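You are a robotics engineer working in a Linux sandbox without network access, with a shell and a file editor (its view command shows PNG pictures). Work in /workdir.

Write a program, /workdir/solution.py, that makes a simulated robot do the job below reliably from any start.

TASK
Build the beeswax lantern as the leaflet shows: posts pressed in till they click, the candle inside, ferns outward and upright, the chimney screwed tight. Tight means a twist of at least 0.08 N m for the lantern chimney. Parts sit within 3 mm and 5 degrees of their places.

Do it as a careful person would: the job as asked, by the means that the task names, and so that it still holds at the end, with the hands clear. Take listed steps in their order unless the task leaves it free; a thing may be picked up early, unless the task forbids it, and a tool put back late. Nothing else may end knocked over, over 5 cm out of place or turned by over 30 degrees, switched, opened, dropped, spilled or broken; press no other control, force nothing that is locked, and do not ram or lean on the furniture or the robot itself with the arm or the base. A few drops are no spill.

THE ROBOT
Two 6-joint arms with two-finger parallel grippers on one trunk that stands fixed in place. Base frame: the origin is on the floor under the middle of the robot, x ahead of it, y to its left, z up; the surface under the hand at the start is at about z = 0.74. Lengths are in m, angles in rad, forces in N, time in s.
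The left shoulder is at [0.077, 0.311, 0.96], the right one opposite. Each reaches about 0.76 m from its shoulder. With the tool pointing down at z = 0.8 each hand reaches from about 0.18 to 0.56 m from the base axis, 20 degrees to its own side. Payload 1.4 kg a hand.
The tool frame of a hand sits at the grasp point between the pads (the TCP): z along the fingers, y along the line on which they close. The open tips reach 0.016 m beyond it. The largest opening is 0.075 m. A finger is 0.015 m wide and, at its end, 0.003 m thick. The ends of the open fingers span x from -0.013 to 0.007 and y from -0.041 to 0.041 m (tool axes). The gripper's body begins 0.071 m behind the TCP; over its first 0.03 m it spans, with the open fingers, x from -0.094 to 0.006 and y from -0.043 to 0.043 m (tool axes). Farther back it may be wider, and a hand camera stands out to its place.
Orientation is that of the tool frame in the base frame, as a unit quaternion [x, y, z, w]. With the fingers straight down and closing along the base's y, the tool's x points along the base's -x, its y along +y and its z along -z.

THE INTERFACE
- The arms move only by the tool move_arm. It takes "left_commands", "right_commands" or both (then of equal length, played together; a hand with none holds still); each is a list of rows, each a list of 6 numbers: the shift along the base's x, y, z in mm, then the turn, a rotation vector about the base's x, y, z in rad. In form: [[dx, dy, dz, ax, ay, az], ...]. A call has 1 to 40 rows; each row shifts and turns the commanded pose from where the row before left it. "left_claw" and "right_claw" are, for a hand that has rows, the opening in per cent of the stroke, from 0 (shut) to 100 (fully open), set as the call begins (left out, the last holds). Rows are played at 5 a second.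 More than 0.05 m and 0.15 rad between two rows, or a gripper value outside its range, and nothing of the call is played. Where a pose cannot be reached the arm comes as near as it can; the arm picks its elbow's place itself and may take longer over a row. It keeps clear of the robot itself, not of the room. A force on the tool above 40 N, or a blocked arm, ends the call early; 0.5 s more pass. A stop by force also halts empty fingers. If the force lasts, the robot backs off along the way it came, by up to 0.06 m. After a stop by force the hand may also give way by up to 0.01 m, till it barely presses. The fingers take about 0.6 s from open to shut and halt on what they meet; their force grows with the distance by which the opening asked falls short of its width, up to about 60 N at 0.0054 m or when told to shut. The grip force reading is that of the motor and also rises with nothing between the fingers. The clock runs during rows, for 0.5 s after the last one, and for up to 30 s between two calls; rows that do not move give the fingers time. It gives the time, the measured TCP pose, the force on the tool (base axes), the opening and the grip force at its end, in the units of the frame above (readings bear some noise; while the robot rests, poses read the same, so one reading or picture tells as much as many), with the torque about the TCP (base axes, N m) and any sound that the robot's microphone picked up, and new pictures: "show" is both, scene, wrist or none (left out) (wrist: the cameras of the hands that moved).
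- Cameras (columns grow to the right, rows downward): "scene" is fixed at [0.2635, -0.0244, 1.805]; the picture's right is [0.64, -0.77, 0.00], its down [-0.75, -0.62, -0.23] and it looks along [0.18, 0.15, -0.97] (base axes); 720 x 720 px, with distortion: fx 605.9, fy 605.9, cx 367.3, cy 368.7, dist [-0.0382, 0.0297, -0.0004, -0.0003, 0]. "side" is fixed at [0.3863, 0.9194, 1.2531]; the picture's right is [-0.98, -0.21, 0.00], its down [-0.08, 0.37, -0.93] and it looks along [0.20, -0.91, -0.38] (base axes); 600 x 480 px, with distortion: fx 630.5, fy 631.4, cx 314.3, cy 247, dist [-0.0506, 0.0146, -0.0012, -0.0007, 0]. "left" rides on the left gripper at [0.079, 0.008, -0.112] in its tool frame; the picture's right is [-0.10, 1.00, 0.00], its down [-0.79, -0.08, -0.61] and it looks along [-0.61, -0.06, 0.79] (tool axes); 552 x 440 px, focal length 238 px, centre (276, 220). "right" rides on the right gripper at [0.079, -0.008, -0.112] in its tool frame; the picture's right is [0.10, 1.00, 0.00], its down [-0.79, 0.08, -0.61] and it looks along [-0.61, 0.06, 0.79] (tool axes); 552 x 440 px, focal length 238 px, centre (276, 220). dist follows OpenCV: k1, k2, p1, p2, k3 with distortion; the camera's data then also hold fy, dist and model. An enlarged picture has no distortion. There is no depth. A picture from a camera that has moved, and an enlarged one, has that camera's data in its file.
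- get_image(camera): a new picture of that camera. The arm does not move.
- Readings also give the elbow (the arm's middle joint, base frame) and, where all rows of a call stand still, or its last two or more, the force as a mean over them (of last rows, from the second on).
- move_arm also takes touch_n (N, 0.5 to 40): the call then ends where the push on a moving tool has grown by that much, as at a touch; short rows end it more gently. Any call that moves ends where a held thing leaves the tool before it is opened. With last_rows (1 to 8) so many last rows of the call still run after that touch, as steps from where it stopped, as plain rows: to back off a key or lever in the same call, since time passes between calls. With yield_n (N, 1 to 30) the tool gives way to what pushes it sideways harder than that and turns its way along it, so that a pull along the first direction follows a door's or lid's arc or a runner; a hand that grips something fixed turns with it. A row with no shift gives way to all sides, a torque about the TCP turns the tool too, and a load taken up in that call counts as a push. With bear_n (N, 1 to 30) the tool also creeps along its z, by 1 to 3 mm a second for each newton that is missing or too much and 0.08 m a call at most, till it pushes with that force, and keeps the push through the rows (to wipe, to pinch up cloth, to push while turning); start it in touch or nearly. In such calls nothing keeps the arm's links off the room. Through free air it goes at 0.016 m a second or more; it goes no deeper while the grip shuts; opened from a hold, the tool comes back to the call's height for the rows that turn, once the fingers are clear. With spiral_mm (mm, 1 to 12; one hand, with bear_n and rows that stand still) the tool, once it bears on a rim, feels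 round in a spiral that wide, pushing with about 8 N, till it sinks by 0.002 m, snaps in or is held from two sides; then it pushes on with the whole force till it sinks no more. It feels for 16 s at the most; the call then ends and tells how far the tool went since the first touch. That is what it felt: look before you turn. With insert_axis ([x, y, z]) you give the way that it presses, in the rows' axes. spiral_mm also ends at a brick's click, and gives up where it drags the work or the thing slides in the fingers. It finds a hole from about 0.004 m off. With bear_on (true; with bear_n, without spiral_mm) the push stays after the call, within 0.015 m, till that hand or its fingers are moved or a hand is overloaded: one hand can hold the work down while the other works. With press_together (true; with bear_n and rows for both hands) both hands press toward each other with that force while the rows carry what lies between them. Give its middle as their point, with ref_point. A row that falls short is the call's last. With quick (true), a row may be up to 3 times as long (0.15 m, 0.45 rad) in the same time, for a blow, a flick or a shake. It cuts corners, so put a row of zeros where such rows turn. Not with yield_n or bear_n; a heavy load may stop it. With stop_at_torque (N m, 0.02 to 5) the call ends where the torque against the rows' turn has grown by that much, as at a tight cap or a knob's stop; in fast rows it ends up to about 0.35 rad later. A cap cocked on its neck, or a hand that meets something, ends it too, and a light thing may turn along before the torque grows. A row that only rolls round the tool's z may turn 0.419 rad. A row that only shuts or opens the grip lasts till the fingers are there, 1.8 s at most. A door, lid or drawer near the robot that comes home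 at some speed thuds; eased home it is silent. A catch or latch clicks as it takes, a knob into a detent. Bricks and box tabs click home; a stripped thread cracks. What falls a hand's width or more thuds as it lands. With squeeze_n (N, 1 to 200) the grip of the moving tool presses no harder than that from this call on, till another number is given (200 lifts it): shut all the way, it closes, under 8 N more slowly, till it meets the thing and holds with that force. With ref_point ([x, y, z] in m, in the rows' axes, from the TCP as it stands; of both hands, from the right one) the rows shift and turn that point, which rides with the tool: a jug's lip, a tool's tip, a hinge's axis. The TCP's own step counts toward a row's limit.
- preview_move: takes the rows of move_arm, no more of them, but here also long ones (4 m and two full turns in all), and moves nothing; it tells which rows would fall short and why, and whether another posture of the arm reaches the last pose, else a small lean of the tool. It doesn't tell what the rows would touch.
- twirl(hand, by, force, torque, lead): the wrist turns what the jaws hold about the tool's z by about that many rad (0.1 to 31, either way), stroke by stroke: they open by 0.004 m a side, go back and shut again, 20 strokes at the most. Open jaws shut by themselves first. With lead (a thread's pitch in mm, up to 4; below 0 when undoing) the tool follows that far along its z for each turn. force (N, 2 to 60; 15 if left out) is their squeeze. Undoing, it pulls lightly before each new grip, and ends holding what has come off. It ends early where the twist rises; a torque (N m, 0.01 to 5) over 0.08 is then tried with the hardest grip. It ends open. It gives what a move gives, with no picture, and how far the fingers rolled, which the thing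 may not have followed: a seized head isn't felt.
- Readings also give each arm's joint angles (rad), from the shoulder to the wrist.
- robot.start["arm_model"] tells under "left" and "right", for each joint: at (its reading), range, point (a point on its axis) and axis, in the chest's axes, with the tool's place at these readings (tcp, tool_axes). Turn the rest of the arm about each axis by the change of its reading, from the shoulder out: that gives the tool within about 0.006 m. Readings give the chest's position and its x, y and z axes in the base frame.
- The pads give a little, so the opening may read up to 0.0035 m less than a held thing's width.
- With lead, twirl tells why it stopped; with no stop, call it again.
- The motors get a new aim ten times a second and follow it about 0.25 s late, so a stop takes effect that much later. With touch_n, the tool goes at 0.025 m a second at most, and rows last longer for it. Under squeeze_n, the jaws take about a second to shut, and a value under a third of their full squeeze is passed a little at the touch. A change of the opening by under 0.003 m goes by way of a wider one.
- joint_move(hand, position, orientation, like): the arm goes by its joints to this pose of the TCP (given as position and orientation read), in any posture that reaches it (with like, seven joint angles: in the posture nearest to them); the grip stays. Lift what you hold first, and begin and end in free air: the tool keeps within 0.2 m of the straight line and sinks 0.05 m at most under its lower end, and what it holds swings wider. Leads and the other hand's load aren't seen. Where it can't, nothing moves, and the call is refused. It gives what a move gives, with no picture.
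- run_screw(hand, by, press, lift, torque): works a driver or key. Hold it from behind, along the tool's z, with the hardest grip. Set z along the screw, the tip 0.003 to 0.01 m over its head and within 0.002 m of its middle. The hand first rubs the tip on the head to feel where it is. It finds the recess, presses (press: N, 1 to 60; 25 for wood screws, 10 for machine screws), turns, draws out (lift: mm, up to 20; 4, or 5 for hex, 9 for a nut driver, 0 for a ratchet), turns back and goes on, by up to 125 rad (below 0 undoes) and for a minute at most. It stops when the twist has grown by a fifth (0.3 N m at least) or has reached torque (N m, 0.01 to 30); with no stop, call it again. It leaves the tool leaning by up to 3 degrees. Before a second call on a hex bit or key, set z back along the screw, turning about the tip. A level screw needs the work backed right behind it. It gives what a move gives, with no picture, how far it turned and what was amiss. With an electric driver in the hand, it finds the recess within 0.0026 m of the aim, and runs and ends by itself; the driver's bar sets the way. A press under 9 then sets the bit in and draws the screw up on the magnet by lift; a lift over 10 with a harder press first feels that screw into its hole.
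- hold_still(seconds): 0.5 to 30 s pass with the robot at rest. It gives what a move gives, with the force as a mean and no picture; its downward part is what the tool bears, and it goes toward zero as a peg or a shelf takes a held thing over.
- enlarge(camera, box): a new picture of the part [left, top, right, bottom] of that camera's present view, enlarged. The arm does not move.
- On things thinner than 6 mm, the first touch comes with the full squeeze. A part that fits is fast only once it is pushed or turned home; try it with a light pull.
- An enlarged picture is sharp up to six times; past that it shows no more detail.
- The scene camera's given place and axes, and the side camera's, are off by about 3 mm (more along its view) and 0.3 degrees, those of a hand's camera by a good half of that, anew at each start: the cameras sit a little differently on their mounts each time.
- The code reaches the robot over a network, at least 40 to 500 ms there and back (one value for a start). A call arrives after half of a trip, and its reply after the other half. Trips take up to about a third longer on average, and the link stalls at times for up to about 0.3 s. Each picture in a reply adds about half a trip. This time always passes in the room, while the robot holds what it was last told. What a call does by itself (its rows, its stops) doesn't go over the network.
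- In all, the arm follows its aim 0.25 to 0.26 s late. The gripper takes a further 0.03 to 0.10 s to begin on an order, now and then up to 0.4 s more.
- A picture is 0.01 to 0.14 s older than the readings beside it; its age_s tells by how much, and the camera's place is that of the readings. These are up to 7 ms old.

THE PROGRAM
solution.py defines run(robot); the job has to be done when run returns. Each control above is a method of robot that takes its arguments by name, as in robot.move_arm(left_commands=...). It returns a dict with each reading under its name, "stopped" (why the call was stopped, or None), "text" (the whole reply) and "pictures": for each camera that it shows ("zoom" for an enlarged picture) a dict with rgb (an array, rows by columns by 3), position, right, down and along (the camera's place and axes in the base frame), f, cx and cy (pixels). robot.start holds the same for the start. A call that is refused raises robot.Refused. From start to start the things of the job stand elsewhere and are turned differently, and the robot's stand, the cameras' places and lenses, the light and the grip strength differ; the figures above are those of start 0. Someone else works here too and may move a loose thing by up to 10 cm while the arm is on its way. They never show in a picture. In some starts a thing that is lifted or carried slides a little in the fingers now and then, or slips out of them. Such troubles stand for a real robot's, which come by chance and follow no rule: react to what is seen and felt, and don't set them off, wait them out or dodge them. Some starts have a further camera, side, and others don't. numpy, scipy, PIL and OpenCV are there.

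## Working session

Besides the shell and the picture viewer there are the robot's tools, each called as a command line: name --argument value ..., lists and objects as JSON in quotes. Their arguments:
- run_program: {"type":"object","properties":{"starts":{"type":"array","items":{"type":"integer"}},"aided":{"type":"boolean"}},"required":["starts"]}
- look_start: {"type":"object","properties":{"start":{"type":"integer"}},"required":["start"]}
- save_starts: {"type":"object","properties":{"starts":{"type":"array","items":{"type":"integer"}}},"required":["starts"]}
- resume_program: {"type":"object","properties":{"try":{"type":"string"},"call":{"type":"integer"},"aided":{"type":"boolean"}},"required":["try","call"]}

Start 0 reads:
t: 0.0
left_position: [0.2644, 0.4641, 1.0107]
left_orientation: [-0.003, 1.0, 0.006, 0.001]
left_wrist_force: [0.1, 0.7, -0.3]
left_torque: [0.04, 0.01, -0.03]
left_gripper_width: 0.075
left_grip_force: 0.1
left_joint angles: [-0.579, 0.096, 0.0, 1.602, 1.435, 1.58, -0.574]
left_elbow: [0.0981, 0.3236, 1.2195]
right_position: [0.3066, -0.1294, 0.9652]
right_orientation: [-0.001, 1.0, 0.005, 0.0]
right_wrist_force: [0.3, 0.3, 0.1]
right_torque: [0.01, 0.0, -0.02]
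right_gripper_width: 0.075
right_grip_force: 0.0
right_joint angles: [0.529, 0.246, 0.0, 1.607, 1.285, 1.564, 0.525]
right_elbow: [0.1353, -0.26, 1.2163]
chest position: [0.0001, -0.0, 0.9598]
chest axes: [[1.0, -0.0004, 0.0], [0.0004, 1.0, 0.0], [0.0, 0.0, 1.0]]
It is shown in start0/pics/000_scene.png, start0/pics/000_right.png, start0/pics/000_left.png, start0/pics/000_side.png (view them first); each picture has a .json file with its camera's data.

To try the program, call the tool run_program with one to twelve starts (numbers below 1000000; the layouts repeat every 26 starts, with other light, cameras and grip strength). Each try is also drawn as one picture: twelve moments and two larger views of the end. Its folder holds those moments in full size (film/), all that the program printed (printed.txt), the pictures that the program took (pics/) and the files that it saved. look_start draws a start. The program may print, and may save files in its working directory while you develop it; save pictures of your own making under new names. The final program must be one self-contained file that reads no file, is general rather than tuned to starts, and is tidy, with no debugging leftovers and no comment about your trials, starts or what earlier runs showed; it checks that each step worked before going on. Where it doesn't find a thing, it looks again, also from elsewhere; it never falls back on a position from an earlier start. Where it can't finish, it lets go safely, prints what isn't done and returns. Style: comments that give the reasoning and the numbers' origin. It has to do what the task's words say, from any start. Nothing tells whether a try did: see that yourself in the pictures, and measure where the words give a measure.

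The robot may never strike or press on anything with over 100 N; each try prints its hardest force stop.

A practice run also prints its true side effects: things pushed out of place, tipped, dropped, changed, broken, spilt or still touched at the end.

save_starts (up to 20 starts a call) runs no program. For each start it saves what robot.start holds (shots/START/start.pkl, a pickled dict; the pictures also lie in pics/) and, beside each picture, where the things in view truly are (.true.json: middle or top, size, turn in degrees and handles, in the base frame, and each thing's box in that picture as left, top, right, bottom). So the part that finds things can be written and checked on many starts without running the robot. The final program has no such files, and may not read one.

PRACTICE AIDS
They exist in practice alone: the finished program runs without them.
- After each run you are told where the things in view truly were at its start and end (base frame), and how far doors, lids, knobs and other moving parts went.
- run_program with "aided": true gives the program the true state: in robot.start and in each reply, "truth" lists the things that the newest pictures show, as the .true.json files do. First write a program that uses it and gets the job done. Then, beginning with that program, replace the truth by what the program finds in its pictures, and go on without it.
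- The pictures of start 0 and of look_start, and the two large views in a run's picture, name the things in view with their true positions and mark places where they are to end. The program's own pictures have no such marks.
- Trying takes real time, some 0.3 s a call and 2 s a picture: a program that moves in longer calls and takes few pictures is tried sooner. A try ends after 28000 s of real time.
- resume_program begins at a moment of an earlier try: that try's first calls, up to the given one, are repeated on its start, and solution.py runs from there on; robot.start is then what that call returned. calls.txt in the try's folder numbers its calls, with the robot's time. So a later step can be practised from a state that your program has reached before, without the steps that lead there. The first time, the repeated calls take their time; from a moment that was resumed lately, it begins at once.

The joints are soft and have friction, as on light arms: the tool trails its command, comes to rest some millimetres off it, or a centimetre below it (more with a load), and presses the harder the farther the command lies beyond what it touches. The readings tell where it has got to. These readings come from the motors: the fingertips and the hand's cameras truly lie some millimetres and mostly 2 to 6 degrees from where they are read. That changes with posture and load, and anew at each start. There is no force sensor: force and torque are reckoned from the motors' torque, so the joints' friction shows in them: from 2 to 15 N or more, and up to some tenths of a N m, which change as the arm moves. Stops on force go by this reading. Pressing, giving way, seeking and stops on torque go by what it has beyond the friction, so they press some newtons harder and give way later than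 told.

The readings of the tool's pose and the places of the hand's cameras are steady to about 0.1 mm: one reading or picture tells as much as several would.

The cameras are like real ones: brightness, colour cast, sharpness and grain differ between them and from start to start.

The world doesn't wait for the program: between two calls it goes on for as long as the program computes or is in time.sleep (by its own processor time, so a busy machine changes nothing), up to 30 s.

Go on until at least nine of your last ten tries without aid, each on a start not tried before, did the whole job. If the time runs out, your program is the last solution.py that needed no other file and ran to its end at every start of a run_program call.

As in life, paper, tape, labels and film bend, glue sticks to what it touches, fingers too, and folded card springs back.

```bash
cd /workdir; ls -laR . | head -50; cat start0/pics/*.json; nproc; free -g; python3 -c "import cv2, scipy, numpy, sys; print(cv2.__version__, scipy.__version__, numpy.__version__, sys.version)"; pip list 2>/dev/null
```

```text
.:
total 16
drwxr-xr-x  4 agent agent 4096 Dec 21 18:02 .
drwxr-xr-x 22 root  root  4096 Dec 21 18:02 ..
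drwxr-xr-x  2 agent agent 4096 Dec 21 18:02 pics
drwxr-xr-x  3 agent agent 4096 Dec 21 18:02 start0

./pics:
total 8
drwxr-xr-x 2 agent agent 4096 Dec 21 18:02 .
drwxr-xr-x 4 agent agent 4096 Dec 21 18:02 ..

./start0:
total 12
drwxr-xr-x 3 agent agent 4096 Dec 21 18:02 .
drwxr-xr-x 4 agent agent 4096 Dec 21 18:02 ..
drwxr-xr-x 2 agent agent 4096 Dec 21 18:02 pics

./start0/pics:
total 1864
drwxr-xr-x 2 agent agent   4096 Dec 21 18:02 .
drwxr-xr-x 3 agent agent   4096 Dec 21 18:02 ..
-rw-r--r-- 1 agent agent    197 Jan  1  1970 000_left.json
-rw-r--r-- 1 agent agent 341796 Jan  1  1970 000_left.png
-rw-r--r-- 1 agent agent    197 Jan  1  1970 000_right.json
-rw-r--r-- 1 agent agent 334031 Jan  1  1970 000_right.png
-rw-r--r-- 1 agent agent    276 Jan  1  1970 000_scene.json
-rw-r--r-- 1 agent agent 803008 Jan  1  1970 000_scene.png
-rw-r--r-- 1 agent agent    278 Jan  1  1970 000_side.json
-rw-r--r-- 1 agent agent 393657 Jan  1  1970 000_side.png
{"position": [0.1851, 0.47, 1.1229], "right": [0.0926, 0.9956, 0.0125], "down": [0.7871, -0.0809, 0.6115], "along": [0.6097, -0.0468, -0.7912], "f": 238.0, "cx": 276.0, "cy": 220.0, "age_s": 0.047}{"position": [0.228, -0.1369, 1.0775], "right": [-0.0991, 0.995, 0.0093], "down": [0.7875, 0.0728, 0.6119], "along": [0.6083, 0.0679, -0.7909], "f": 238.0, "cx": 276.0, "cy": 220.0, "age_s": 0.046}{"position": [0.2635, -0.0244, 1.805], "right": [0.64, -0.7684, 0.0], "down": [-0.7475, -0.6226, -0.2316], "along": [0.1779, 0.1482, -0.9728], "f": 605.9, "cx": 367.3, "cy": 368.7, "fy": 605.9, "dist": [-0.0382, 0.0297, -0.0004, -0.0003, 0], "model": "radial", "age_s": 0.038}{"position": [0.3863, 0.9194, 1.2531], "right": [-0.9776, -0.2104, 0.0], "down": [-0.0792, 0.3679, -0.9265], "along": [0.195, -0.9057, -0.3763], "f": 630.5, "cx": 314.3,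 "cy": 247.0, "fy": 631.4, "dist": [-0.0506, 0.0146, -0.0012, -0.0007, 0], "model": "radial", "age_s": 0.041}2
               total        used        free      shared  buff/cache   available
Mem:               3           0           3           0           0           3
Swap:              0           0           0
4.12.0 1.16.1 2.3.5 3.13.15 (main, Aug  5 2026, 12:25:43) [GCC 15.3.0]
```

View /workdir/start0/pics/000_scene.png

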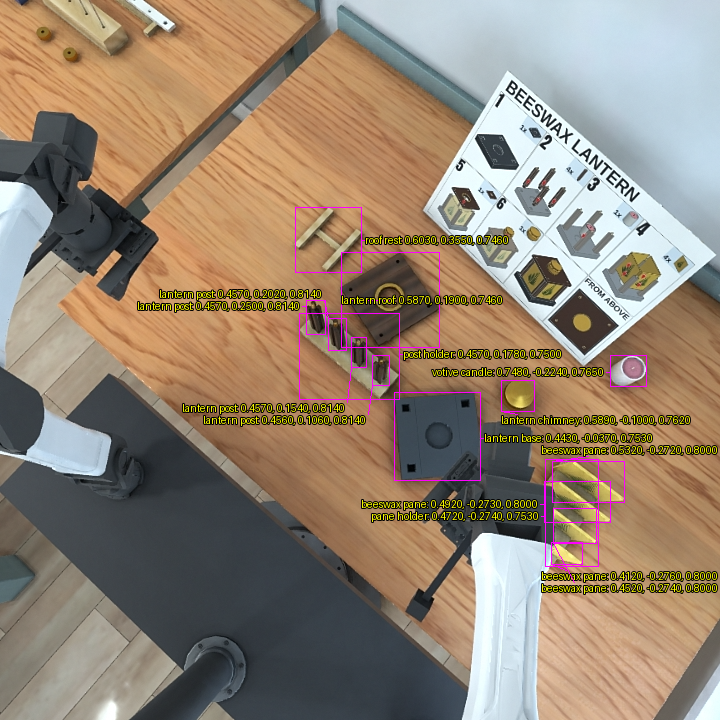

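View /workdir/start0/pics/000_right.png

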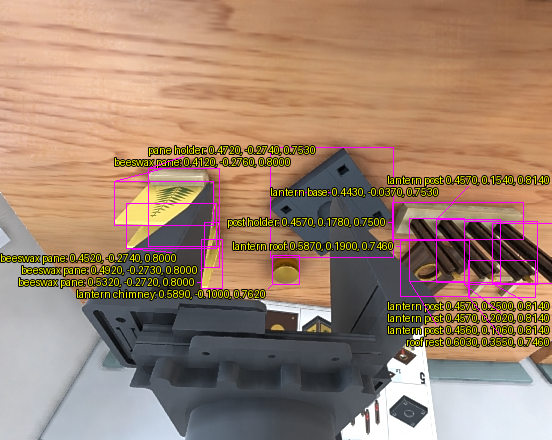

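View /workdir/start0/pics/000_left.png

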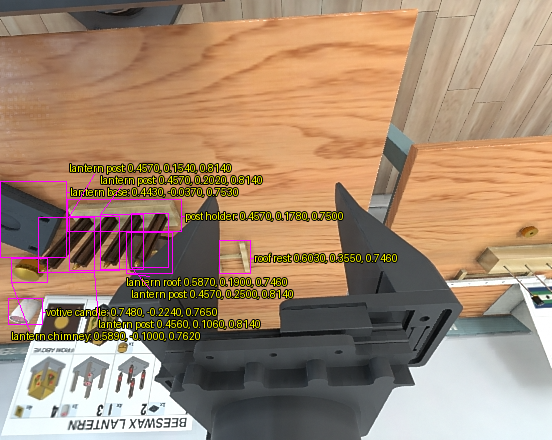

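View /workdir/start0/pics/000_side.png

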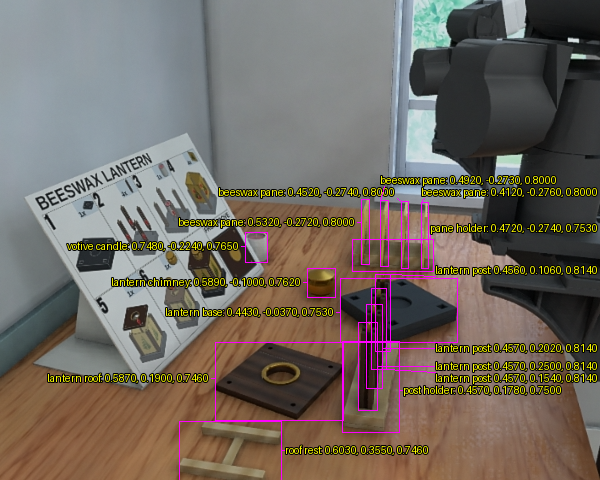

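save_starts --starts '[0,1,2,3,4,5,6,7,8,9,10,11,12,13,14,15,16,17,18,19]'

```text
shots/0: start.pkl, pics/000_scene.true.json, pics/000_right.true.json, pics/000_left.true.json, pics/000_side.true.json
shots/1: start.pkl, pics/000_scene.true.json, pics/000_right.true.json, pics/000_left.true.json, pics/000_side.true.json
shots/2: start.pkl, pics/000_scene.true.json, pics/000_right.true.json, pics/000_left.true.json, pics/000_side.true.json
shots/3: start.pkl, pics/000_scene.true.json, pics/000_right.true.json, pics/000_left.true.json, pics/000_side.true.json
shots/4: start.pkl, pics/000_scene.true.json, pics/000_right.true.json, pics/000_left.true.json, pics/000_side.true.json
shots/5: start.pkl, pics/000_scene.true.json, pics/000_right.true.json, pics/000_left.true.json, pics/000_side.true.json
shots/6: start.pkl, pics/000_scene.true.json, pics/000_right.true.json, pics/000_left.true.json, pics/000_side.true.json
shots/7: start.pkl, pics/000_scene.true.json, pics/000_right.true.json, pics/000_left.true.json, pics/000_side.true.json
shots/8: start.pkl, pics/000_scene.true.json, pics/000_right.true.json, pics/000_left.true.json, pics/000_side.true.json
shots/9: start.pkl, pics/000_scene.true.json, pics/000_right.true.json, pics/000_left.true.json, pics/000_side.true.json
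shots/10: start.pkl, pics/000_scene.true.json, pics/000_right.true.json, pics/000_left.true.json, pics/000_side.true.json
shots/11: start.pkl, pics/000_scene.true.json, pics/000_right.true.json, pics/000_left.true.json, pics/000_side.true.json
shots/12: start.pkl, pics/000_scene.true.json, pics/000_right.true.json, pics/000_left.true.json, pics/000_side.true.json
shots/13: start.pkl, pics/000_scene.true.json, pics/000_right.true.json, pics/000_left.true.json, pics/000_side.true.json
shots/14: start.pkl, pics/000_scene.true.json, pics/000_right.true.json, pics/000_left.true.json, pics/000_side.true.json
shots/15: start.pkl, pics/000_scene.true.json, pics/000_right.true.json, pics/000_left.true.json, pics/000_side.true.json
shots/16: start.pkl, pics/000_scene.true.json, pics/000_right.true.json, pics/000_left.true.json, pics/000_side.true.json
shots/17: start.pkl, pics/000_scene.true.json, pics/000_right.true.json, pics/000_left.true.json, pics/000_side.true.json
shots/18: start.pkl, pics/000_scene.true.json, pics/000_right.true.json, pics/000_left.true.json, pics/000_side.true.json
shots/19: start.pkl, pics/000_scene.true.json, pics/000_right.true.json, pics/000_left.true.json, pics/000_side.true.json
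```

```bash
cd /workdir; ls -R shots | head -40; cat shots/0/pics/*scene*.true.json; ls pics
```

```text
shots:
0
1
10
11
12
13
14
15
16
17
18
19
2
3
4
5
6
7
8
9

shots/0:
pics
start.pkl

shots/0/pics:
000_left.json
000_left.png
000_left.true.json
000_right.json
000_right.png
000_right.true.json
000_scene.json
000_scene.png
000_scene.true.json
000_side.json
000_side.png
000_side.true.json

{"time_s": 0.0, "things": [{"name": "lantern base", "centre": [0.443, -0.037, 0.753], "size": [0.14, 0.14, 0.026], "yaw": 44.0, "tilt": 0, "foot_top_z": [0.74, 0.766], "box": [394, 392, 480, 480]}, {"name": "votive candle", "centre": [0.748, -0.224, 0.765], "size": [0.044, 0.044, 0.05], "yaw": -90.0, "tilt": 0, "foot_top_z": [0.74, 0.79], "box": [610, 355, 646, 386]}, {"name": "beeswax pane", "centre": [0.412, -0.276, 0.8], "size": [0.094, 0.005, 0.108], "yaw": -88.0, "tilt": 0, "foot_top_z": [0.746, 0.854], "box": [551, 542, 582, 564]}, {"name": "beeswax pane", "centre": [0.452, -0.274, 0.8], "size": [0.094, 0.005, 0.108], "yaw": -88.0, "tilt": 0, "foot_top_z": [0.746, 0.854], "box": [553, 508, 596, 543]}, {"name": "beeswax pane", "centre": [0.492, -0.273, 0.8], "size": [0.094, 0.005, 0.108], "yaw": -88.0, "tilt": 0, "foot_top_z": [0.746, 0.854], "box": [544, 481, 610, 522]}, {"name": "beeswax pane", "centre": [0.532, -0.272, 0.8], "size": [0.094, 0.005, 0.108], "yaw": -88.0, "tilt": 0, "foot_top_z": [0.746, 0.854], "box": [552, 461, 624, 502]}, {"name": "lantern roof", "centre": [0.587, 0.19, 0.746], "size": [0.132, 0.132, 0.013], "yaw": 162.0, "tilt": 0, "foot_top_z": [0.74, 0.753], "box": [341, 252, 439, 347]}, {"name": "lantern post", "centre": [0.457, 0.25, 0.814], "size": [0.018, 0.018, 0.132], "yaw": -90.0, "tilt": 0, "foot_top_z": [0.748, 0.88], "box": [306, 300, 325, 334]},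 {"name": "lantern post", "centre": [0.457, 0.202, 0.814], "size": [0.018, 0.018, 0.132], "yaw": -90.0, "tilt": 0, "foot_top_z": [0.748, 0.88], "box": [328, 318, 346, 350]}, {"name": "lantern post", "centre": [0.457, 0.154, 0.814], "size": [0.018, 0.018, 0.132], "yaw": -90.0, "tilt": 0, "foot_top_z": [0.748, 0.88], "box": [351, 337, 366, 367]}, {"name": "lantern post", "centre": [0.456, 0.106, 0.814], "size": [0.018, 0.018, 0.132], "yaw": -90.0, "tilt": 0, "foot_top_z": [0.748, 0.88], "box": [372, 355, 389, 385]}, {"name": "lantern chimney", "centre": [0.589, -0.1, 0.762], "size": [0.052, 0.052, 0.044], "yaw": -167.0, "tilt": 0, "foot_top_z": [0.74, 0.784], "box": [501, 380, 534, 411]}, {"name": "pane holder", "centre": [0.472, -0.274, 0.753], "size": [0.08, 0.16, 0.026], "yaw": -88.0, "tilt": 0, "foot_top_z": [0.74, 0.766], "box": [545, 459, 598, 566]}, {"name": "post holder", "centre": [0.457, 0.178, 0.75], "size": [0.19, 0.052, 0.02], "yaw": -90.0, "tilt": 0, "foot_top_z": [0.74, 0.76], "box": [299, 313, 399, 399]}, {"name": "roof rest", "centre": [0.603, 0.355, 0.746], "size": [0.082, 0.1, 0.012], "yaw": -90.0, "tilt": 0, "foot_top_z": [0.74, 0.752], "box": [295, 207, 361, 272]}]}
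```

save_starts --starts '[20,21,22,23,24,25,26,27,28,29,30,31,32,33,34,35,36,37,38,39]'

```text
shots/20: start.pkl, pics/000_scene.true.json, pics/000_right.true.json, pics/000_left.true.json, pics/000_side.true.json
shots/21: start.pkl, pics/000_scene.true.json, pics/000_right.true.json, pics/000_left.true.json, pics/000_side.true.json
shots/22: start.pkl, pics/000_scene.true.json, pics/000_right.true.json, pics/000_left.true.json, pics/000_side.true.json
shots/23: start.pkl, pics/000_scene.true.json, pics/000_right.true.json, pics/000_left.true.json, pics/000_side.true.json
shots/24: start.pkl, pics/000_scene.true.json, pics/000_right.true.json, pics/000_left.true.json, pics/000_side.true.json
shots/25: start.pkl, pics/000_scene.true.json, pics/000_right.true.json, pics/000_left.true.json, pics/000_side.true.json
shots/26: start.pkl, pics/000_scene.true.json, pics/000_right.true.json, pics/000_left.true.json, pics/000_side.true.json
shots/27: start.pkl, pics/000_scene.true.json, pics/000_right.true.json, pics/000_left.true.json, pics/000_side.true.json
shots/28: start.pkl, pics/000_scene.true.json, pics/000_right.true.json, pics/000_left.true.json, pics/000_side.true.json
shots/29: start.pkl, pics/000_scene.true.json, pics/000_right.true.json, pics/000_left.true.json, pics/000_side.true.json
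shots/30: start.pkl, pics/000_scene.true.json, pics/000_right.true.json, pics/000_left.true.json, pics/000_side.true.json
shots/31: start.pkl, pics/000_scene.true.json, pics/000_right.true.json, pics/000_left.true.json, pics/000_side.true.json
shots/32: start.pkl, pics/000_scene.true.json, pics/000_right.true.json, pics/000_left.true.json, pics/000_side.true.json
shots/33: start.pkl, pics/000_scene.true.json, pics/000_right.true.json, pics/000_left.true.json, pics/000_side.true.json
shots/34: start.pkl, pics/000_scene.true.json, pics/000_right.true.json, pics/000_left.true.json, pics/000_side.true.json
shots/35: start.pkl, pics/000_scene.true.json, pics/000_right.true.json, pics/000_left.true.json, pics/000_side.true.json
shots/36: start.pkl, pics/000_scene.true.json, pics/000_right.true.json, pics/000_left.true.json, pics/000_side.true.json
shots/37: start.pkl, pics/000_scene.true.json, pics/000_right.true.json, pics/000_left.true.json, pics/000_side.true.json
shots/38: start.pkl, pics/000_scene.true.json, pics/000_right.true.json, pics/000_left.true.json, pics/000_side.true.json
shots/39: start.pkl, pics/000_scene.true.json, pics/000_right.true.json, pics/000_left.true.json, pics/000_side.true.json
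```

```bash
cd /workdir; cat > sumry.py <<'E'
import pickle, json, numpy as np, glob
s=pickle.load(open('shots/0/start.pkl','rb'))
for k,v in s.items():
    if k=='pictures':
        for c,p in v.items(): print(c,{a:(b.shape if a=='rgb' else b) for a,b in p.items()})
    else: print(k,v)
E
python3 sumry.py
```

```text
stopped None
text t: 0.0
left_position: [0.2644, 0.4641, 1.0107]
left_orientation: [-0.003, 1.0, 0.006, 0.001]
left_wrist_force: [0.1, 0.7, -0.3]
left_torque: [0.04, 0.01, -0.03]
left_gripper_width: 0.075
left_grip_force: 0.1
left_joint angles: [-0.579, 0.096, 0.0, 1.602, 1.435, 1.58, -0.574]
left_elbow: [0.0981, 0.3236, 1.2195]
right_position: [0.3066, -0.1294, 0.9652]
right_orientation: [-0.001, 1.0, 0.005, 0.0]
right_wrist_force: [0.3, 0.3, 0.1]
right_torque: [0.01, 0.0, -0.02]
right_gripper_width: 0.075
right_grip_force: 0.0
right_joint angles: [0.529, 0.246, 0.0, 1.607, 1.285, 1.564, 0.525]
right_elbow: [0.1353, -0.26, 1.2163]
chest position: [0.0001, -0.0, 0.9598]
chest axes: [[1.0, -0.0004, 0.0], [0.0004, 1.0, 0.0], [0.0, 0.0, 1.0]]
t 0.0
left_position [0.2644, 0.4641, 1.0107]
left_orientation [-0.003, 1.0, 0.006, 0.001]
left_wrist_force [0.1, 0.7, -0.3]
left_torque [0.04, 0.01, -0.03]
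left_gripper_width 0.075
left_grip_force 0.1
left_joint angles [-0.579, 0.096, 0.0, 1.602, 1.435, 1.58, -0.574]
left_elbow [0.0981, 0.3236, 1.2195]
right_position [0.3066, -0.1294, 0.9652]
right_orientation [-0.001, 1.0, 0.005, 0.0]
right_wrist_force [0.3, 0.3, 0.1]
right_torque [0.01, 0.0, -0.02]
right_gripper_width 0.075
right_grip_force 0.0
right_joint angles [0.529, 0.246, 0.0, 1.607, 1.285, 1.564, 0.525]
right_elbow [0.1353, -0.26, 1.2163]
chest position [0.0001, -0.0, 0.9598]
chest axes [[1.0, -0.0004, 0.0], [0.0004, 1.0, 0.0], [0.0, 0.0, 1.0]]
scene {'position': array([ 0.2635, -0.0244,  1.805 ]), 'right': array([ 0.64  , -0.7684,  0.    ]), 'down': array([-0.7475, -0.6226, -0.2316]), 'along': array([ 0.1779,  0.1482, -0.9728]), 'f': 605.9, 'cx': 367.3, 'cy': 368.7, 'fy': 605.9, 'dist': array([-0.0382,  0.0297, -0.0004, -0.0003,  0.    ]), 'model': 'radial', 'age_s': 0.038, 'rgb': (720, 720, 3)}
right {'position': array([ 0.228 , -0.1369,  1.0775]), 'right': array([-0.0991,  0.995 ,  0.0093]), 'down': array([0.7875, 0.0728, 0.6119]), 'along': array([ 0.6083,  0.0679, -0.7909]), 'f': 238.0, 'cx': 276.0, 'cy': 220.0, 'age_s': 0.046, 'rgb': (440, 552, 3)}
left {'position': array([0.1851, 0.47  , 1.1229]), 'right': array([0.0926, 0.9956, 0.0125]), 'down': array([ 0.7871, -0.0809,  0.6115]), 'along': array([ 0.6097, -0.0468, -0.7912]), 'f': 238.0, 'cx': 276.0, 'cy': 220.0, 'age_s': 0.047, 'rgb': (440, 552, 3)}
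side {'position': array([0.3863, 0.9194, 1.2531]), 'right': array([-0.9776, -0.2104,  0.    ]), 'down': array([-0.0792,  0.3679, -0.9265]), 'along': array([ 0.195 , -0.9057, -0.3763]), 'f': 630.5, 'cx': 314.3, 'cy': 247.0, 'fy': 631.4, 'dist': array([-0.0506,  0.0146, -0.0012, -0.0007,  0.    ]), 'model': 'radial', 'age_s': 0.041, 'rgb': (480, 600, 3)}
arm_model {'left': {'at': [-0.5798, 0.09634, 0.0, 1.60256, 1.43553, 1.58005, -0.57439], 'range': [[-2.58309, 3.01942], [-1.53589, 2.05949], [0.0, 0.0], [0.03491, 3.05433], [-1.53589, 1.53589], [0.03491, 3.10669], [-2.05949, 2.05949]], 'point': [[0.06, 0.3, -0.0409], [0.0767, 0.3109, 0.0], [0.0767, 0.3109, 0.0], [0.098, 0.3249, 0.2628], [0.3077, 0.4622, 0.291], [0.3412, 0.4841, 0.2173], [0.3082, 0.4629, 0.1817]], 'axis': [[0.0, 0.0, -1.0], [-0.5479, 0.8366, 0.0], [0.0, 0.0, 0.0], [-0.5479, 0.8366, 0.0], [-0.5479, 0.8366, 0.0], [0.8366, 0.5478, 0.0072], [-0.0009, -0.0116, 0.9999]], 'slides': [False, False, False, False, False, False, False], 'tcp': [0.2643, 0.4642, 0.0506], 'tool_axes': [[-1.0, -0.0054, -0.001], [-0.0054, 0.9999, 0.0116], [0.0009, 0.0116, -0.9999]]}, 'right': {'at': [0.52831, 0.24592, 0.0, 1.60675, 1.28509, 1.56329, 0.52604], 'range': [[-2.58309, 3.01942], [-1.53589, 2.05949], [0.0, 0.0], [0.03491, 3.05433], [-1.53589, 1.53589], [0.03491, 3.10669], [-2.05949, 2.05949]], 'point': [[0.06, -0.3, -0.0409], [0.0773, -0.2899, 0.0], [0.0773, -0.2899, 0.0], [0.1328, -0.2575, 0.2561], [0.3504, -0.1305, 0.2456], [0.3848, -0.1105, 0.1717], [0.3507, -0.1301, 0.1363]], 'axis': [[0.0, 0.0, 1.0], [-0.504, 0.8637, 0.0], [0.0, 0.0, 0.0], [-0.504, 0.8637, 0.0], [-0.504, 0.8637, 0.0], [-0.8637, -0.504, -0.0039], [-0.0004, 0.0084, -1.0]], 'slides': [False, False, False, False, False, False, False], 'tcp': [0.3066, -0.1291, 0.0053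], 'tool_axes': [[-1.0, -0.0022, 0.0004], [-0.0022, 1.0, 0.0084], [-0.0004, 0.0084, -1.0]]}}
```

```bash
cd /workdir; cat > sumry.py <<'E'
import pickle, json, numpy as np, glob
for i in range(40):
    s=pickle.load(open(f'shots/{i}/start.pkl','rb'))
    th={}
    for c in ['scene','side','left','right']:
        try: t=json.load(open(f'shots/{i}/pics/000_{c}.true.json'))['things']
        except: continue
        for x in t: th[(x['name'],tuple(x['centre']))]=x
    print('==',i,list(s['pictures']), np.round(s['pictures']['scene']['position'],2), s['pictures']['scene']['rgb'].shape, s['pictures']['scene']['f'], s['left_position'], s['right_position'], s['chest position'])
    for k in sorted(th):
        x=th[k]
        if i<6 or 1: print('   ',x['name'],x['centre'],x['size'],x['yaw'],x['tilt'],{a:b for a,b in x.items() if a not in('name','centre','size','yaw','tilt','box','foot_top_z')})
E
python3 sumry.py > sumry.txt; head -120 sumry.txt; grep == sumry.txt
```

```text
== 0 ['scene', 'right', 'left', 'side'] [ 0.26 -0.02  1.8 ] (720, 720, 3) 605.9 [0.2644, 0.4641, 1.0107] [0.3066, -0.1294, 0.9652] [0.0001, -0.0, 0.9598]
    beeswax pane [0.412, -0.276, 0.8] [0.094, 0.005, 0.108] -88.0 0 {}
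    beeswax pane [0.452, -0.274, 0.8] [0.094, 0.005, 0.108] -88.0 0 {}
    beeswax pane [0.492, -0.273, 0.8] [0.094, 0.005, 0.108] -88.0 0 {}
    beeswax pane [0.532, -0.272, 0.8] [0.094, 0.005, 0.108] -88.0 0 {}
    lantern base [0.443, -0.037, 0.753] [0.14, 0.14, 0.026] 44.0 0 {}
    lantern chimney [0.589, -0.1, 0.762] [0.052, 0.052, 0.044] -167.0 0 {}
    lantern post [0.456, 0.106, 0.814] [0.018, 0.018, 0.132] -90.0 0 {}
    lantern post [0.457, 0.154, 0.814] [0.018, 0.018, 0.132] -90.0 0 {}
    lantern post [0.457, 0.202, 0.814] [0.018, 0.018, 0.132] -90.0 0 {}
    lantern post [0.457, 0.25, 0.814] [0.018, 0.018, 0.132] -90.0 0 {}
    lantern roof [0.587, 0.19, 0.746] [0.132, 0.132, 0.013] 162.0 0 {}
    pane holder [0.472, -0.274, 0.753] [0.08, 0.16, 0.026] -88.0 0 {}
    post holder [0.457, 0.178, 0.75] [0.19, 0.052, 0.02] -90.0 0 {}
    roof rest [0.603, 0.355, 0.746] [0.082, 0.1, 0.012] -90.0 0 {}
    votive candle [0.748, -0.224, 0.765] [0.044, 0.044, 0.05] -90.0 0 {}
== 1 ['scene', 'right', 'left', 'side'] [0.24 0.33 1.86] (720, 720, 3) 601.7 [0.3527, 0.258, 0.9648] [0.2957, -0.41, 0.9635] [-0.0001, -0.0003, 0.96]
    beeswax pane [0.4, -0.25, 0.8] [0.094, 0.005, 0.108] -74.0 0 {}
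    beeswax pane [0.438, -0.239, 0.8] [0.094, 0.005, 0.108] -74.0 0 {}
    beeswax pane [0.476, -0.228, 0.8] [0.094, 0.005, 0.108] -74.0 0 {}
    beeswax pane [0.515, -0.216, 0.8] [0.094, 0.005, 0.108] -74.0 0 {}
    lantern base [0.563, 0.1, 0.753] [0.14, 0.14, 0.026] 158.0 0 {}
    lantern chimney [0.361, 0.114, 0.762] [0.052, 0.052, 0.044] -94.0 0 {}
    lantern post [0.409, 0.43, 0.814] [0.018, 0.018, 0.132] -78.0 0 {}
    lantern post [0.419, 0.383, 0.814] [0.018, 0.018, 0.132] -78.0 0 {}
    lantern post [0.429, 0.336, 0.814] [0.018, 0.018, 0.132] -78.0 0 {}
    lantern post [0.439, 0.289, 0.814] [0.018, 0.018, 0.132] -78.0 0 {}
    lantern roof [0.734, 0.375, 0.746] [0.132, 0.132, 0.013] 162.0 0 {}
    pane holder [0.457, -0.233, 0.753] [0.08, 0.16, 0.026] -74.0 0 {}
    post holder [0.424, 0.36, 0.75] [0.19, 0.052, 0.02] -78.0 0 {}
    roof rest [0.603, 0.405, 0.746] [0.082, 0.1, 0.012] -90.0 0 {}
    votive candle [0.594, -0.047, 0.765] [0.044, 0.044, 0.05] -65.0 0 {}
== 2 ['scene', 'right', 'left', 'side'] [0.55 0.01 2.21] (720, 720, 3) 927.9 [0.318, 0.0978, 0.9663] [0.2595, -0.4654, 0.9624] [-0.0, 0.0001, 0.9601]
    beeswax pane [0.466, -0.296, 0.8] [0.094, 0.005, 0.108] -107.0 0 {}
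    beeswax pane [0.504, -0.307, 0.8] [0.094, 0.005, 0.108] -107.0 0 {}
    beeswax pane [0.542, -0.318, 0.8] [0.094, 0.005, 0.108] -107.0 0 {}
    beeswax pane [0.581, -0.33, 0.8] [0.094, 0.005, 0.108] -107.0 0 {}
    lantern base [0.327, -0.08, 0.753] [0.14, 0.14, 0.026] -58.0 0 {}
    lantern chimney [0.555, -0.172, 0.762] [0.052, 0.052, 0.044] 159.0 0 {}
    lantern post [0.331, 0.151, 0.814] [0.018, 0.018, 0.132] -113.0 0 {}
    lantern post [0.35, 0.195, 0.814] [0.018, 0.018, 0.132] -113.0 0 {}
    lantern post [0.368, 0.24, 0.814] [0.018, 0.018, 0.132] -113.0 0 {}
    lantern post [0.387, 0.284, 0.814] [0.018, 0.018, 0.132] -113.0 0 {}
    lantern roof [0.573, 0.241, 0.758] [0.132, 0.132, 0.013] -80.0 0 {}
    pane holder [0.523, -0.313, 0.753] [0.08, 0.16, 0.026] -107.0 0 {}
    post holder [0.359, 0.218, 0.75] [0.19, 0.052, 0.02] -113.0 0 {}
    roof rest [0.553, 0.255, 0.746] [0.082, 0.1, 0.012] -90.0 0 {}
    votive candle [0.585, -0.04, 0.765] [0.044, 0.044, 0.05] 6.0 0 {}
== 3 ['scene', 'right', 'left', 'side'] [ 0.   -0.2   2.16] (720, 720, 3) 927.9 [0.3266, 0.2211, 0.9648] [0.2973, -0.403, 0.9822] [-0.0001, 0.0, 0.96]
    beeswax pane [0.376, -0.24, 0.8] [0.094, 0.005, 0.108] -103.0 0 {}
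    beeswax pane [0.415, -0.249, 0.8] [0.094, 0.005, 0.108] -103.0 0 {}
    beeswax pane [0.454, -0.258, 0.8] [0.094, 0.005, 0.108] -103.0 0 {}
    beeswax pane [0.494, -0.267, 0.8] [0.094, 0.005, 0.108] -103.0 0 {}
    lantern base [0.477, 0.062, 0.753] [0.14, 0.14, 0.026] -127.0 0 {}
    lantern chimney [0.57, 0.248, 0.762] [0.052, 0.052, 0.044] -116.0 0 {}
    lantern post [0.364, 0.371, 0.814] [0.018, 0.018, 0.132] -89.0 0 {}
    lantern post [0.365, 0.275, 0.814] [0.018, 0.018, 0.132] -89.0 0 {}
    lantern post [0.365, 0.323, 0.814] [0.018, 0.018, 0.132] -89.0 0 {}
    lantern post [0.366, 0.227, 0.814] [0.018, 0.018, 0.132] -89.0 0 {}
    lantern roof [0.544, 0.489, 0.746] [0.132, 0.132, 0.013] -166.0 0 {}
    pane holder [0.435, -0.253, 0.753] [0.08, 0.16, 0.026] -103.0 0 {}
    post holder [0.365, 0.299, 0.75] [0.19, 0.052, 0.02] -89.0 0 {}
    roof rest [0.603, 0.355, 0.746] [0.082, 0.1, 0.012] -90.0 0 {}
    votive candle [0.671, -0.282, 0.765] [0.044, 0.044, 0.05] 153.0 0 {}
== 4 ['scene', 'right', 'left', 'side'] [0.61 0.16 1.81] (720, 720, 3) 539.6 [0.3455, 0.1941, 0.9654] [0.2793, -0.4398, 0.9932] [0.0001, -0.0002, 0.96]
    beeswax pane [0.5, -0.3, 0.8] [0.094, 0.005, 0.108] -63.0 0 {}
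    beeswax pane [0.535, -0.282, 0.8] [0.094, 0.005, 0.108] -63.0 0 {}
    beeswax pane [0.571, -0.263, 0.8] [0.094, 0.005, 0.108] -63.0 0 {}
    beeswax pane [0.606, -0.245, 0.8] [0.094, 0.005, 0.108] -63.0 0 {}
    lantern base [0.593, -0.006, 0.753] [0.14, 0.14, 0.026] 84.0 0 {}
    lantern chimney [0.468, 0.144, 0.762] [0.052, 0.052, 0.044] 146.0 0 {}
    lantern post [0.405, 0.273, 0.814] [0.018, 0.018, 0.132] -95.0 0 {}
    lantern post [0.409, 0.32, 0.814] [0.018, 0.018, 0.132] -95.0 0 {}
    lantern post [0.414, 0.368, 0.814] [0.018, 0.018, 0.132] -95.0 0 {}
    lantern post [0.418, 0.416, 0.814] [0.018, 0.018, 0.132] -95.0 0 {}
    lantern roof [0.611, 0.278, 0.755] [0.132, 0.132, 0.013] -96.0 6 {}
    pane holder [0.553, -0.272, 0.753] [0.08, 0.16, 0.026] -63.0 0 {}
    post holder [0.411, 0.344, 0.75] [0.19, 0.052, 0.02] -95.0 0 {}
    roof rest [0.553, 0.355, 0.746] [0.082, 0.1, 0.012] -90.0 0 {}
    votive candle [0.283, -0.236, 0.765] [0.044, 0.044, 0.05] -72.0 0 {}
== 5 ['scene', 'right', 'left', 'side'] [ 0.07 -0.    2.26] (720, 720, 3) 803.8 [0.327, 0.2232, 1.0094] [0.2892, -0.4239, 0.9924] [0.0001, -0.0001, 0.9599]
    beeswax pane [0.504, -0.27, 0.8] [0.094, 0.005, 0.108] -112.0 0 {}
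    beeswax pane [0.541, -0.285, 0.8] [0.094, 0.005, 0.108] -112.0 0 {}
    beeswax pane [0.578, -0.3, 0.8] [0.094, 0.005, 0.108] -112.0 0 {}
    beeswax pane [0.615, -0.315, 0.8] [0.094, 0.005, 0.108] -112.0 0 {}
    lantern base [0.538, 0.111, 0.753] [0.14, 0.14, 0.026] -88.0 0 {}
    lantern chimney [0.417, 0.495, 0.762] [0.052, 0.052, 0.044] 32.0 0 {}
    lantern post [0.293, 0.116, 0.814] [0.018, 0.018, 0.132] -112.0 0 {}
    lantern post [0.312, 0.161, 0.814] [0.018, 0.018, 0.132] -112.0 0 {}
    lantern post [0.33, 0.205, 0.814] [0.018, 0.018, 0.132] -112.0 0 {}
    lantern post [0.348, 0.25, 0.814] [0.018, 0.018, 0.132] -112.0 0 {}
    lantern roof [0.664, 0.38, 0.754] [0.132, 0.132, 0.013] -46.0 6 {}
    pane holder [0.559, -0.292, 0.753] [0.08, 0.16, 0.026] -112.0 0 {}
    post holder [0.321, 0.183, 0.75] [0.19, 0.052, 0.02] -112.0 0 {}
    roof rest [0.553, 0.355, 0.746] [0.082, 0.1, 0.012] -90.0 0 {}
    votive candle [0.561, -0.049, 0.765] [0.044, 0.044, 0.05] -158.0 0 {}
== 6 ['scene', 'right', 'left', 'side'] [0.23 0.16 1.85] (720, 720, 3) 582.6 [0.265, 0.4635, 0.9633] [0.2629, -0.465, 0.9639] [-0.0, -0.0, 0.96]
    beeswax pane [0.417, -0.401, 0.8] [0.094, 0.005, 0.108] -79.0 0 {}
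    beeswax pane [0.456, -0.393, 0.8] [0.094, 0.005, 0.108] -79.0 0 {}
    beeswax pane [0.496, -0.386, 0.8] [0.094, 0.005, 0.108] -79.0 0 {}
    beeswax pane [0.535, -0.378, 0.8] [0.094, 0.005, 0.108] -79.0 0 {}
    lantern base [0.455, -0.004, 0.753] [0.14, 0.14, 0.026] 76.0 0 {}
    lantern chimney [0.591, -0.146, 0.762] [0.052, 0.052, 0.044] -62.0 0 {}
    lantern post [0.449, 0.261, 0.814] [0.018, 0.018, 0.132] -69.0 0 {}
    lantern post [0.466, 0.216, 0.814] [0.018, 0.018, 0.132] -69.0 0 {}
    lantern post [0.483, 0.171, 0.814] [0.018, 0.018, 0.132] -69.0 0 {}
    lantern post [0.5, 0.126, 0.814] [0.018, 0.018, 0.132] -69.0 0 {}
    lantern roof [0.75, 0.218, 0.746] [0.132, 0.132, 0.013] -156.0 0 {}
    pane holder [0.476, -0.389, 0.753] [0.08, 0.16, 0.026] -79.0 0 {}
    post holder [0.475, 0.194, 0.75] [0.19, 0.052, 0.02] -69.0 0 {}
    votive candle [0.484, -0.188, 0.765] [0.044, 0.044, 0.05] 7.0 0 {}
== 7 ['scene', 'right', 'left', 'side'] [ 0.79 -0.14  2.2 ] (720, 720, 3) 876.2 [0.3138, 0.1171, 0.9866] [0.2633, -0.4648, 0.9631] [-0.0001, 0.0001, 0.96]
    beeswax pane [0.415, -0.369, 0.8] [0.094, 0.005, 0.108] -92.0 0 {}
    beeswax pane [0.455, -0.37, 0.8] [0.094, 0.005, 0.108] -92.0 0 {}
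    beeswax pane [0.495, -0.372, 0.8] [0.094, 0.005, 0.108] -92.0 0 {}
    beeswax pane [0.535, -0.374, 0.8] [0.094, 0.005, 0.108] -92.0 0 {}
    lantern base [0.407, -0.05, 0.753] [0.14, 0.14, 0.026] -140.0 0 {}
    lantern chimney [0.394, -0.198, 0.762] [0.052, 0.052, 0.044] 166.0 0 {}
    lantern post [0.349, 0.144, 0.814] [0.018, 0.018, 0.132] -105.0 0 {}
    lantern post [0.361, 0.19, 0.814] [0.018, 0.018, 0.132] -105.0 0 {}
== 0 ['scene', 'right', 'left', 'side'] [ 0.26 -0.02  1.8 ] (720, 720, 3) 605.9 [0.2644, 0.4641, 1.0107] [0.3066, -0.1294, 0.9652] [0.0001, -0.0, 0.9598]
== 1 ['scene', 'right', 'left', 'side'] [0.24 0.33 1.86] (720, 720, 3) 601.7 [0.3527, 0.258, 0.9648] [0.2957, -0.41, 0.9635] [-0.0001, -0.0003, 0.96]
== 2 ['scene', 'right', 'left', 'side'] [0.55 0.01 2.21] (720, 720, 3) 927.9 [0.318, 0.0978, 0.9663] [0.2595, -0.4654, 0.9624] [-0.0, 0.0001, 0.9601]
== 3 ['scene', 'right', 'left', 'side'] [ 0.   -0.2   2.16] (720, 720, 3) 927.9 [0.3266, 0.2211, 0.9648] [0.2973, -0.403, 0.9822] [-0.0001, 0.0, 0.96]
== 4 ['scene', 'right', 'left', 'side'] [0.61 0.16 1.81] (720, 720, 3) 539.6 [0.3455, 0.1941, 0.9654] [0.2793, -0.4398, 0.9932] [0.0001, -0.0002, 0.96]
== 5 ['scene', 'right', 'left', 'side'] [ 0.07 -0.    2.26] (720, 720, 3) 803.8 [0.327, 0.2232, 1.0094] [0.2892, -0.4239, 0.9924] [0.0001, -0.0001, 0.9599]
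== 6 ['scene', 'right', 'left', 'side'] [0.23 0.16 1.85] (720, 720, 3) 582.6 [0.265, 0.4635, 0.9633] [0.2629, -0.465, 0.9639] [-0.0, -0.0, 0.96]
== 7 ['scene', 'right', 'left', 'side'] [ 0.79 -0.14  2.2 ] (720, 720, 3) 876.2 [0.3138, 0.1171, 0.9866] [0.2633, -0.4648, 0.9631] [-0.0001, 0.0001, 0.96]
== 8 ['scene', 'right', 'left', 'side'] [ 0.29 -0.29  1.84] (720, 720, 3) 551.1 [0.2597, 0.4682, 1.0001] [0.319, -0.1009, 0.9657] [-0.0001, -0.0, 0.9599]
== 9 ['scene', 'right', 'left', 'side'] [ 0.39 -0.03  1.93] (720, 720, 3) 606.6 [0.3327, 0.2142, 0.965] [0.2607, -0.0859, 1.0028] [0.0002, -0.0, 0.96]
== 10 ['scene', 'right', 'left', 'side'] [0.7  0.02 1.9 ] (720, 720, 3) 617.2 [0.3451, 0.2917, 0.9646] [0.2999, -0.3984, 0.9624] [-0.0001, 0.0, 0.96]
== 11 ['scene', 'right', 'left', 'side'] [ 0.61 -0.29  1.81] (720, 720, 3) 704.7 [0.3332, 0.2123, 0.9646] [0.2836, -0.4354, 0.964] [0.0002, -0.0001, 0.9599]
== 12 ['scene', 'right', 'left', 'side'] [0.18 0.08 1.9 ] (720, 720, 3) 548.6 [0.2672, 0.4603, 0.9637] [0.2597, -0.4682, 0.964] [-0.0001, 0.0, 0.9601]
== 13 ['scene', 'right', 'left', 'side'] [ 0.45 -0.15  1.86] (720, 720, 3) 745.5 [0.314, 0.2415, 1.0317] [0.2872, -0.4316, 0.963] [-0.0, -0.0, 0.96]
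== 14 ['scene', 'right', 'left', 'side'] [ 0.58 -0.32  1.83] (720, 720, 3) 618.5 [0.2715, 0.4554, 0.9858] [0.3505, -0.1793, 0.9652] [0.0002, 0.0, 0.96]
== 15 ['scene', 'right', 'left', 'side'] [0.21 0.32 1.87] (720, 720, 3) 633.8 [0.31, 0.2426, 0.9973] [0.2917, -0.411, 0.9892] [0.0001, -0.0001, 0.9599]
== 16 ['scene', 'right', 'left', 'side'] [0.32 0.11 2.22] (720, 720, 3) 876.3 [0.2721, 0.4483, 0.9642] [0.3451, -0.1922, 0.9653] [-0.0, 0.0002, 0.96]
== 17 ['scene', 'right', 'left', 'side'] [0.56 0.33 1.76] (720, 720, 3) 593.8 [0.299, 0.1498, 0.9885] [0.3218, -0.0909, 0.9653] [0.0, -0.0002, 0.9601]
== 18 ['scene', 'right', 'left', 'side'] [ 0.03 -0.15  2.14] (720, 720, 3) 771.5 [0.2638, 0.463, 0.9635] [0.2622, -0.4653, 0.9627] [0.0, -0.0003, 0.9599]
== 19 ['scene', 'right', 'left', 'side'] [ 0.67 -0.06  1.79] (720, 720, 3) 667.4 [0.3002, 0.1442, 1.0005] [0.2525, -0.4783, 0.9637] [0.0001, 0.0001, 0.9599]
== 20 ['scene', 'right', 'left', 'side'] [0.19 0.16 1.87] (720, 720, 3) 601.0 [0.2273, 0.5032, 0.9642] [0.2899, -0.4196, 0.9634] [0.0, -0.0001, 0.9601]
== 21 ['scene', 'right', 'left', 'side'] [ 0.5  -0.12  2.2 ] (720, 720, 3) 927.9 [0.3174, 0.2369, 0.9651] [0.3192, -0.0981, 0.9652] [0.0001, -0.0002, 0.9598]
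== 22 ['scene', 'right', 'left', 'side'] [0.25 0.35 2.18] (720, 720, 3) 927.9 [0.2549, 0.4774, 0.9645] [0.308, -0.1243, 1.0062] [0.0001, 0.0, 0.9598]
== 23 ['scene', 'right', 'left', 'side'] [0.48 0.2  2.19] (720, 720, 3) 840.2 [0.3182, 0.2306, 0.9639] [0.28, -0.4347, 0.9628] [0.0001, 0.0002, 0.9601]
== 24 ['scene', 'right', 'left', 'side'] [ 0.63 -0.33  1.8 ] (720, 720, 3) 667.8 [0.346, 0.1894, 0.9659] [0.2631, -0.4634, 0.9627] [-0.0, -0.0002, 0.96]
== 25 ['scene', 'right', 'left', 'side'] [0.06 0.11 2.18] (720, 720, 3) 814.3 [0.2553, 0.4727, 0.9835] [0.2686, -0.452, 0.9924] [0.0001, -0.0001, 0.96]
== 26 ['scene', 'right', 'left', 'side'] [0.54 0.14 1.83] (720, 720, 3) 736.8 [0.2639, 0.4639, 0.964] [0.3166, -0.1023, 0.9657] [-0.0001, 0.0, 0.96]
== 27 ['scene', 'right', 'left', 'side'] [-0.01  0.25  2.17] (720, 720, 3) 785.7 [0.3312, 0.2179, 0.9896] [0.2931, -0.4095, 0.9631] [-0.0, -0.0001, 0.9599]
== 28 ['scene', 'right', 'left', 'side'] [0.16 0.35 2.13] (720, 720, 3) 927.9 [0.317, 0.1054, 0.9663] [0.2593, -0.4645, 1.0146] [-0.0002, -0.0001, 0.96]
== 29 ['scene', 'right', 'left', 'side'] [0.16 0.25 1.86] (720, 720, 3) 549.1 [0.2092, 0.5133, 0.9639] [0.2966, -0.4021, 0.9902] [0.0001, -0.0002, 0.9601]
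== 30 ['scene', 'right', 'left', 'side'] [0.52 0.19 2.17] (720, 720, 3) 879.1 [0.3246, 0.2262, 0.9649] [0.2794, -0.4413, 0.9629] [0.0, 0.0001, 0.9601]
== 31 ['scene', 'right', 'left', 'side'] [0.12 0.11 1.9 ] (720, 720, 3) 589.0 [0.3314, 0.2165, 0.965] [0.2884, -0.4231, 0.9626] [0.0, -0.0, 0.9602]
== 32 ['scene', 'right', 'left', 'side'] [ 0.02 -0.08  2.15] (720, 720, 3) 729.0 [0.2623, 0.4601, 0.9876] [0.3497, -0.1832, 0.9651] [-0.0001, -0.0, 0.9601]
== 33 ['scene', 'right', 'left', 'side'] [0.49 0.22 2.22] (720, 720, 3) 810.0 [0.3141, 0.1126, 0.9656] [0.2619, -0.4643, 0.9637] [0.0, -0.0001, 0.96]
== 34 ['scene', 'right', 'left', 'side'] [ 0.16 -0.02  1.87] (720, 720, 3) 588.4 [0.2576, 0.4649, 1.0054] [0.3177, -0.1056, 0.9658] [0.0001, 0.0001, 0.96]
== 35 ['scene', 'right', 'left', 'side'] [ 0.61 -0.23  1.85] (720, 720, 3) 648.2 [0.3354, 0.2071, 0.9652] [0.3209, -0.0908, 0.9661] [0.0, 0.0002, 0.9598]
== 36 ['scene', 'right', 'left', 'side'] [ 0.8  -0.07  1.86] (720, 720, 3) 673.4 [0.3238, 0.2242, 0.9978] [0.2998, -0.3982, 0.9827] [0.0, -0.0001, 0.9599]
== 37 ['scene', 'right', 'left', 'side'] [0.3  0.01 1.81] (720, 720, 3) 636.1 [0.3559, 0.2432, 0.9648] [0.3207, -0.0869, 0.9655] [0.0, -0.0, 0.9602]
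== 38 ['scene', 'right', 'left', 'side'] [ 0.08 -0.13  1.86] (720, 720, 3) 558.4 [0.2649, 0.4568, 1.0061] [0.2596, -0.4678, 0.9635] [-0.0001, -0.0001, 0.9599]
== 39 ['scene', 'right', 'left', 'side'] [ 0.22 -0.25  1.8 ] (720, 720, 3) 839.2 [0.3218, 0.2303, 0.965] [0.2861, -0.4305, 0.9626] [0.0, -0.0, 0.96]
```

```bash
cd /workdir; mkdir -p v; python3 -c "
import cv2, numpy as np
for k in range(0,3):
    ims=[cv2.resize(cv2.imread(f'shots/{i}/pics/000_scene.png'),(600,600),interpolation=cv2.INTER_AREA) for i in range(k*9,k*9+9)]
    cv2.imwrite(f'v/m{k}.png',np.vstack([np.hstack(ims[j*3:j*3+3]) for j in range(3)]))
"
```

```text
(no output)
```

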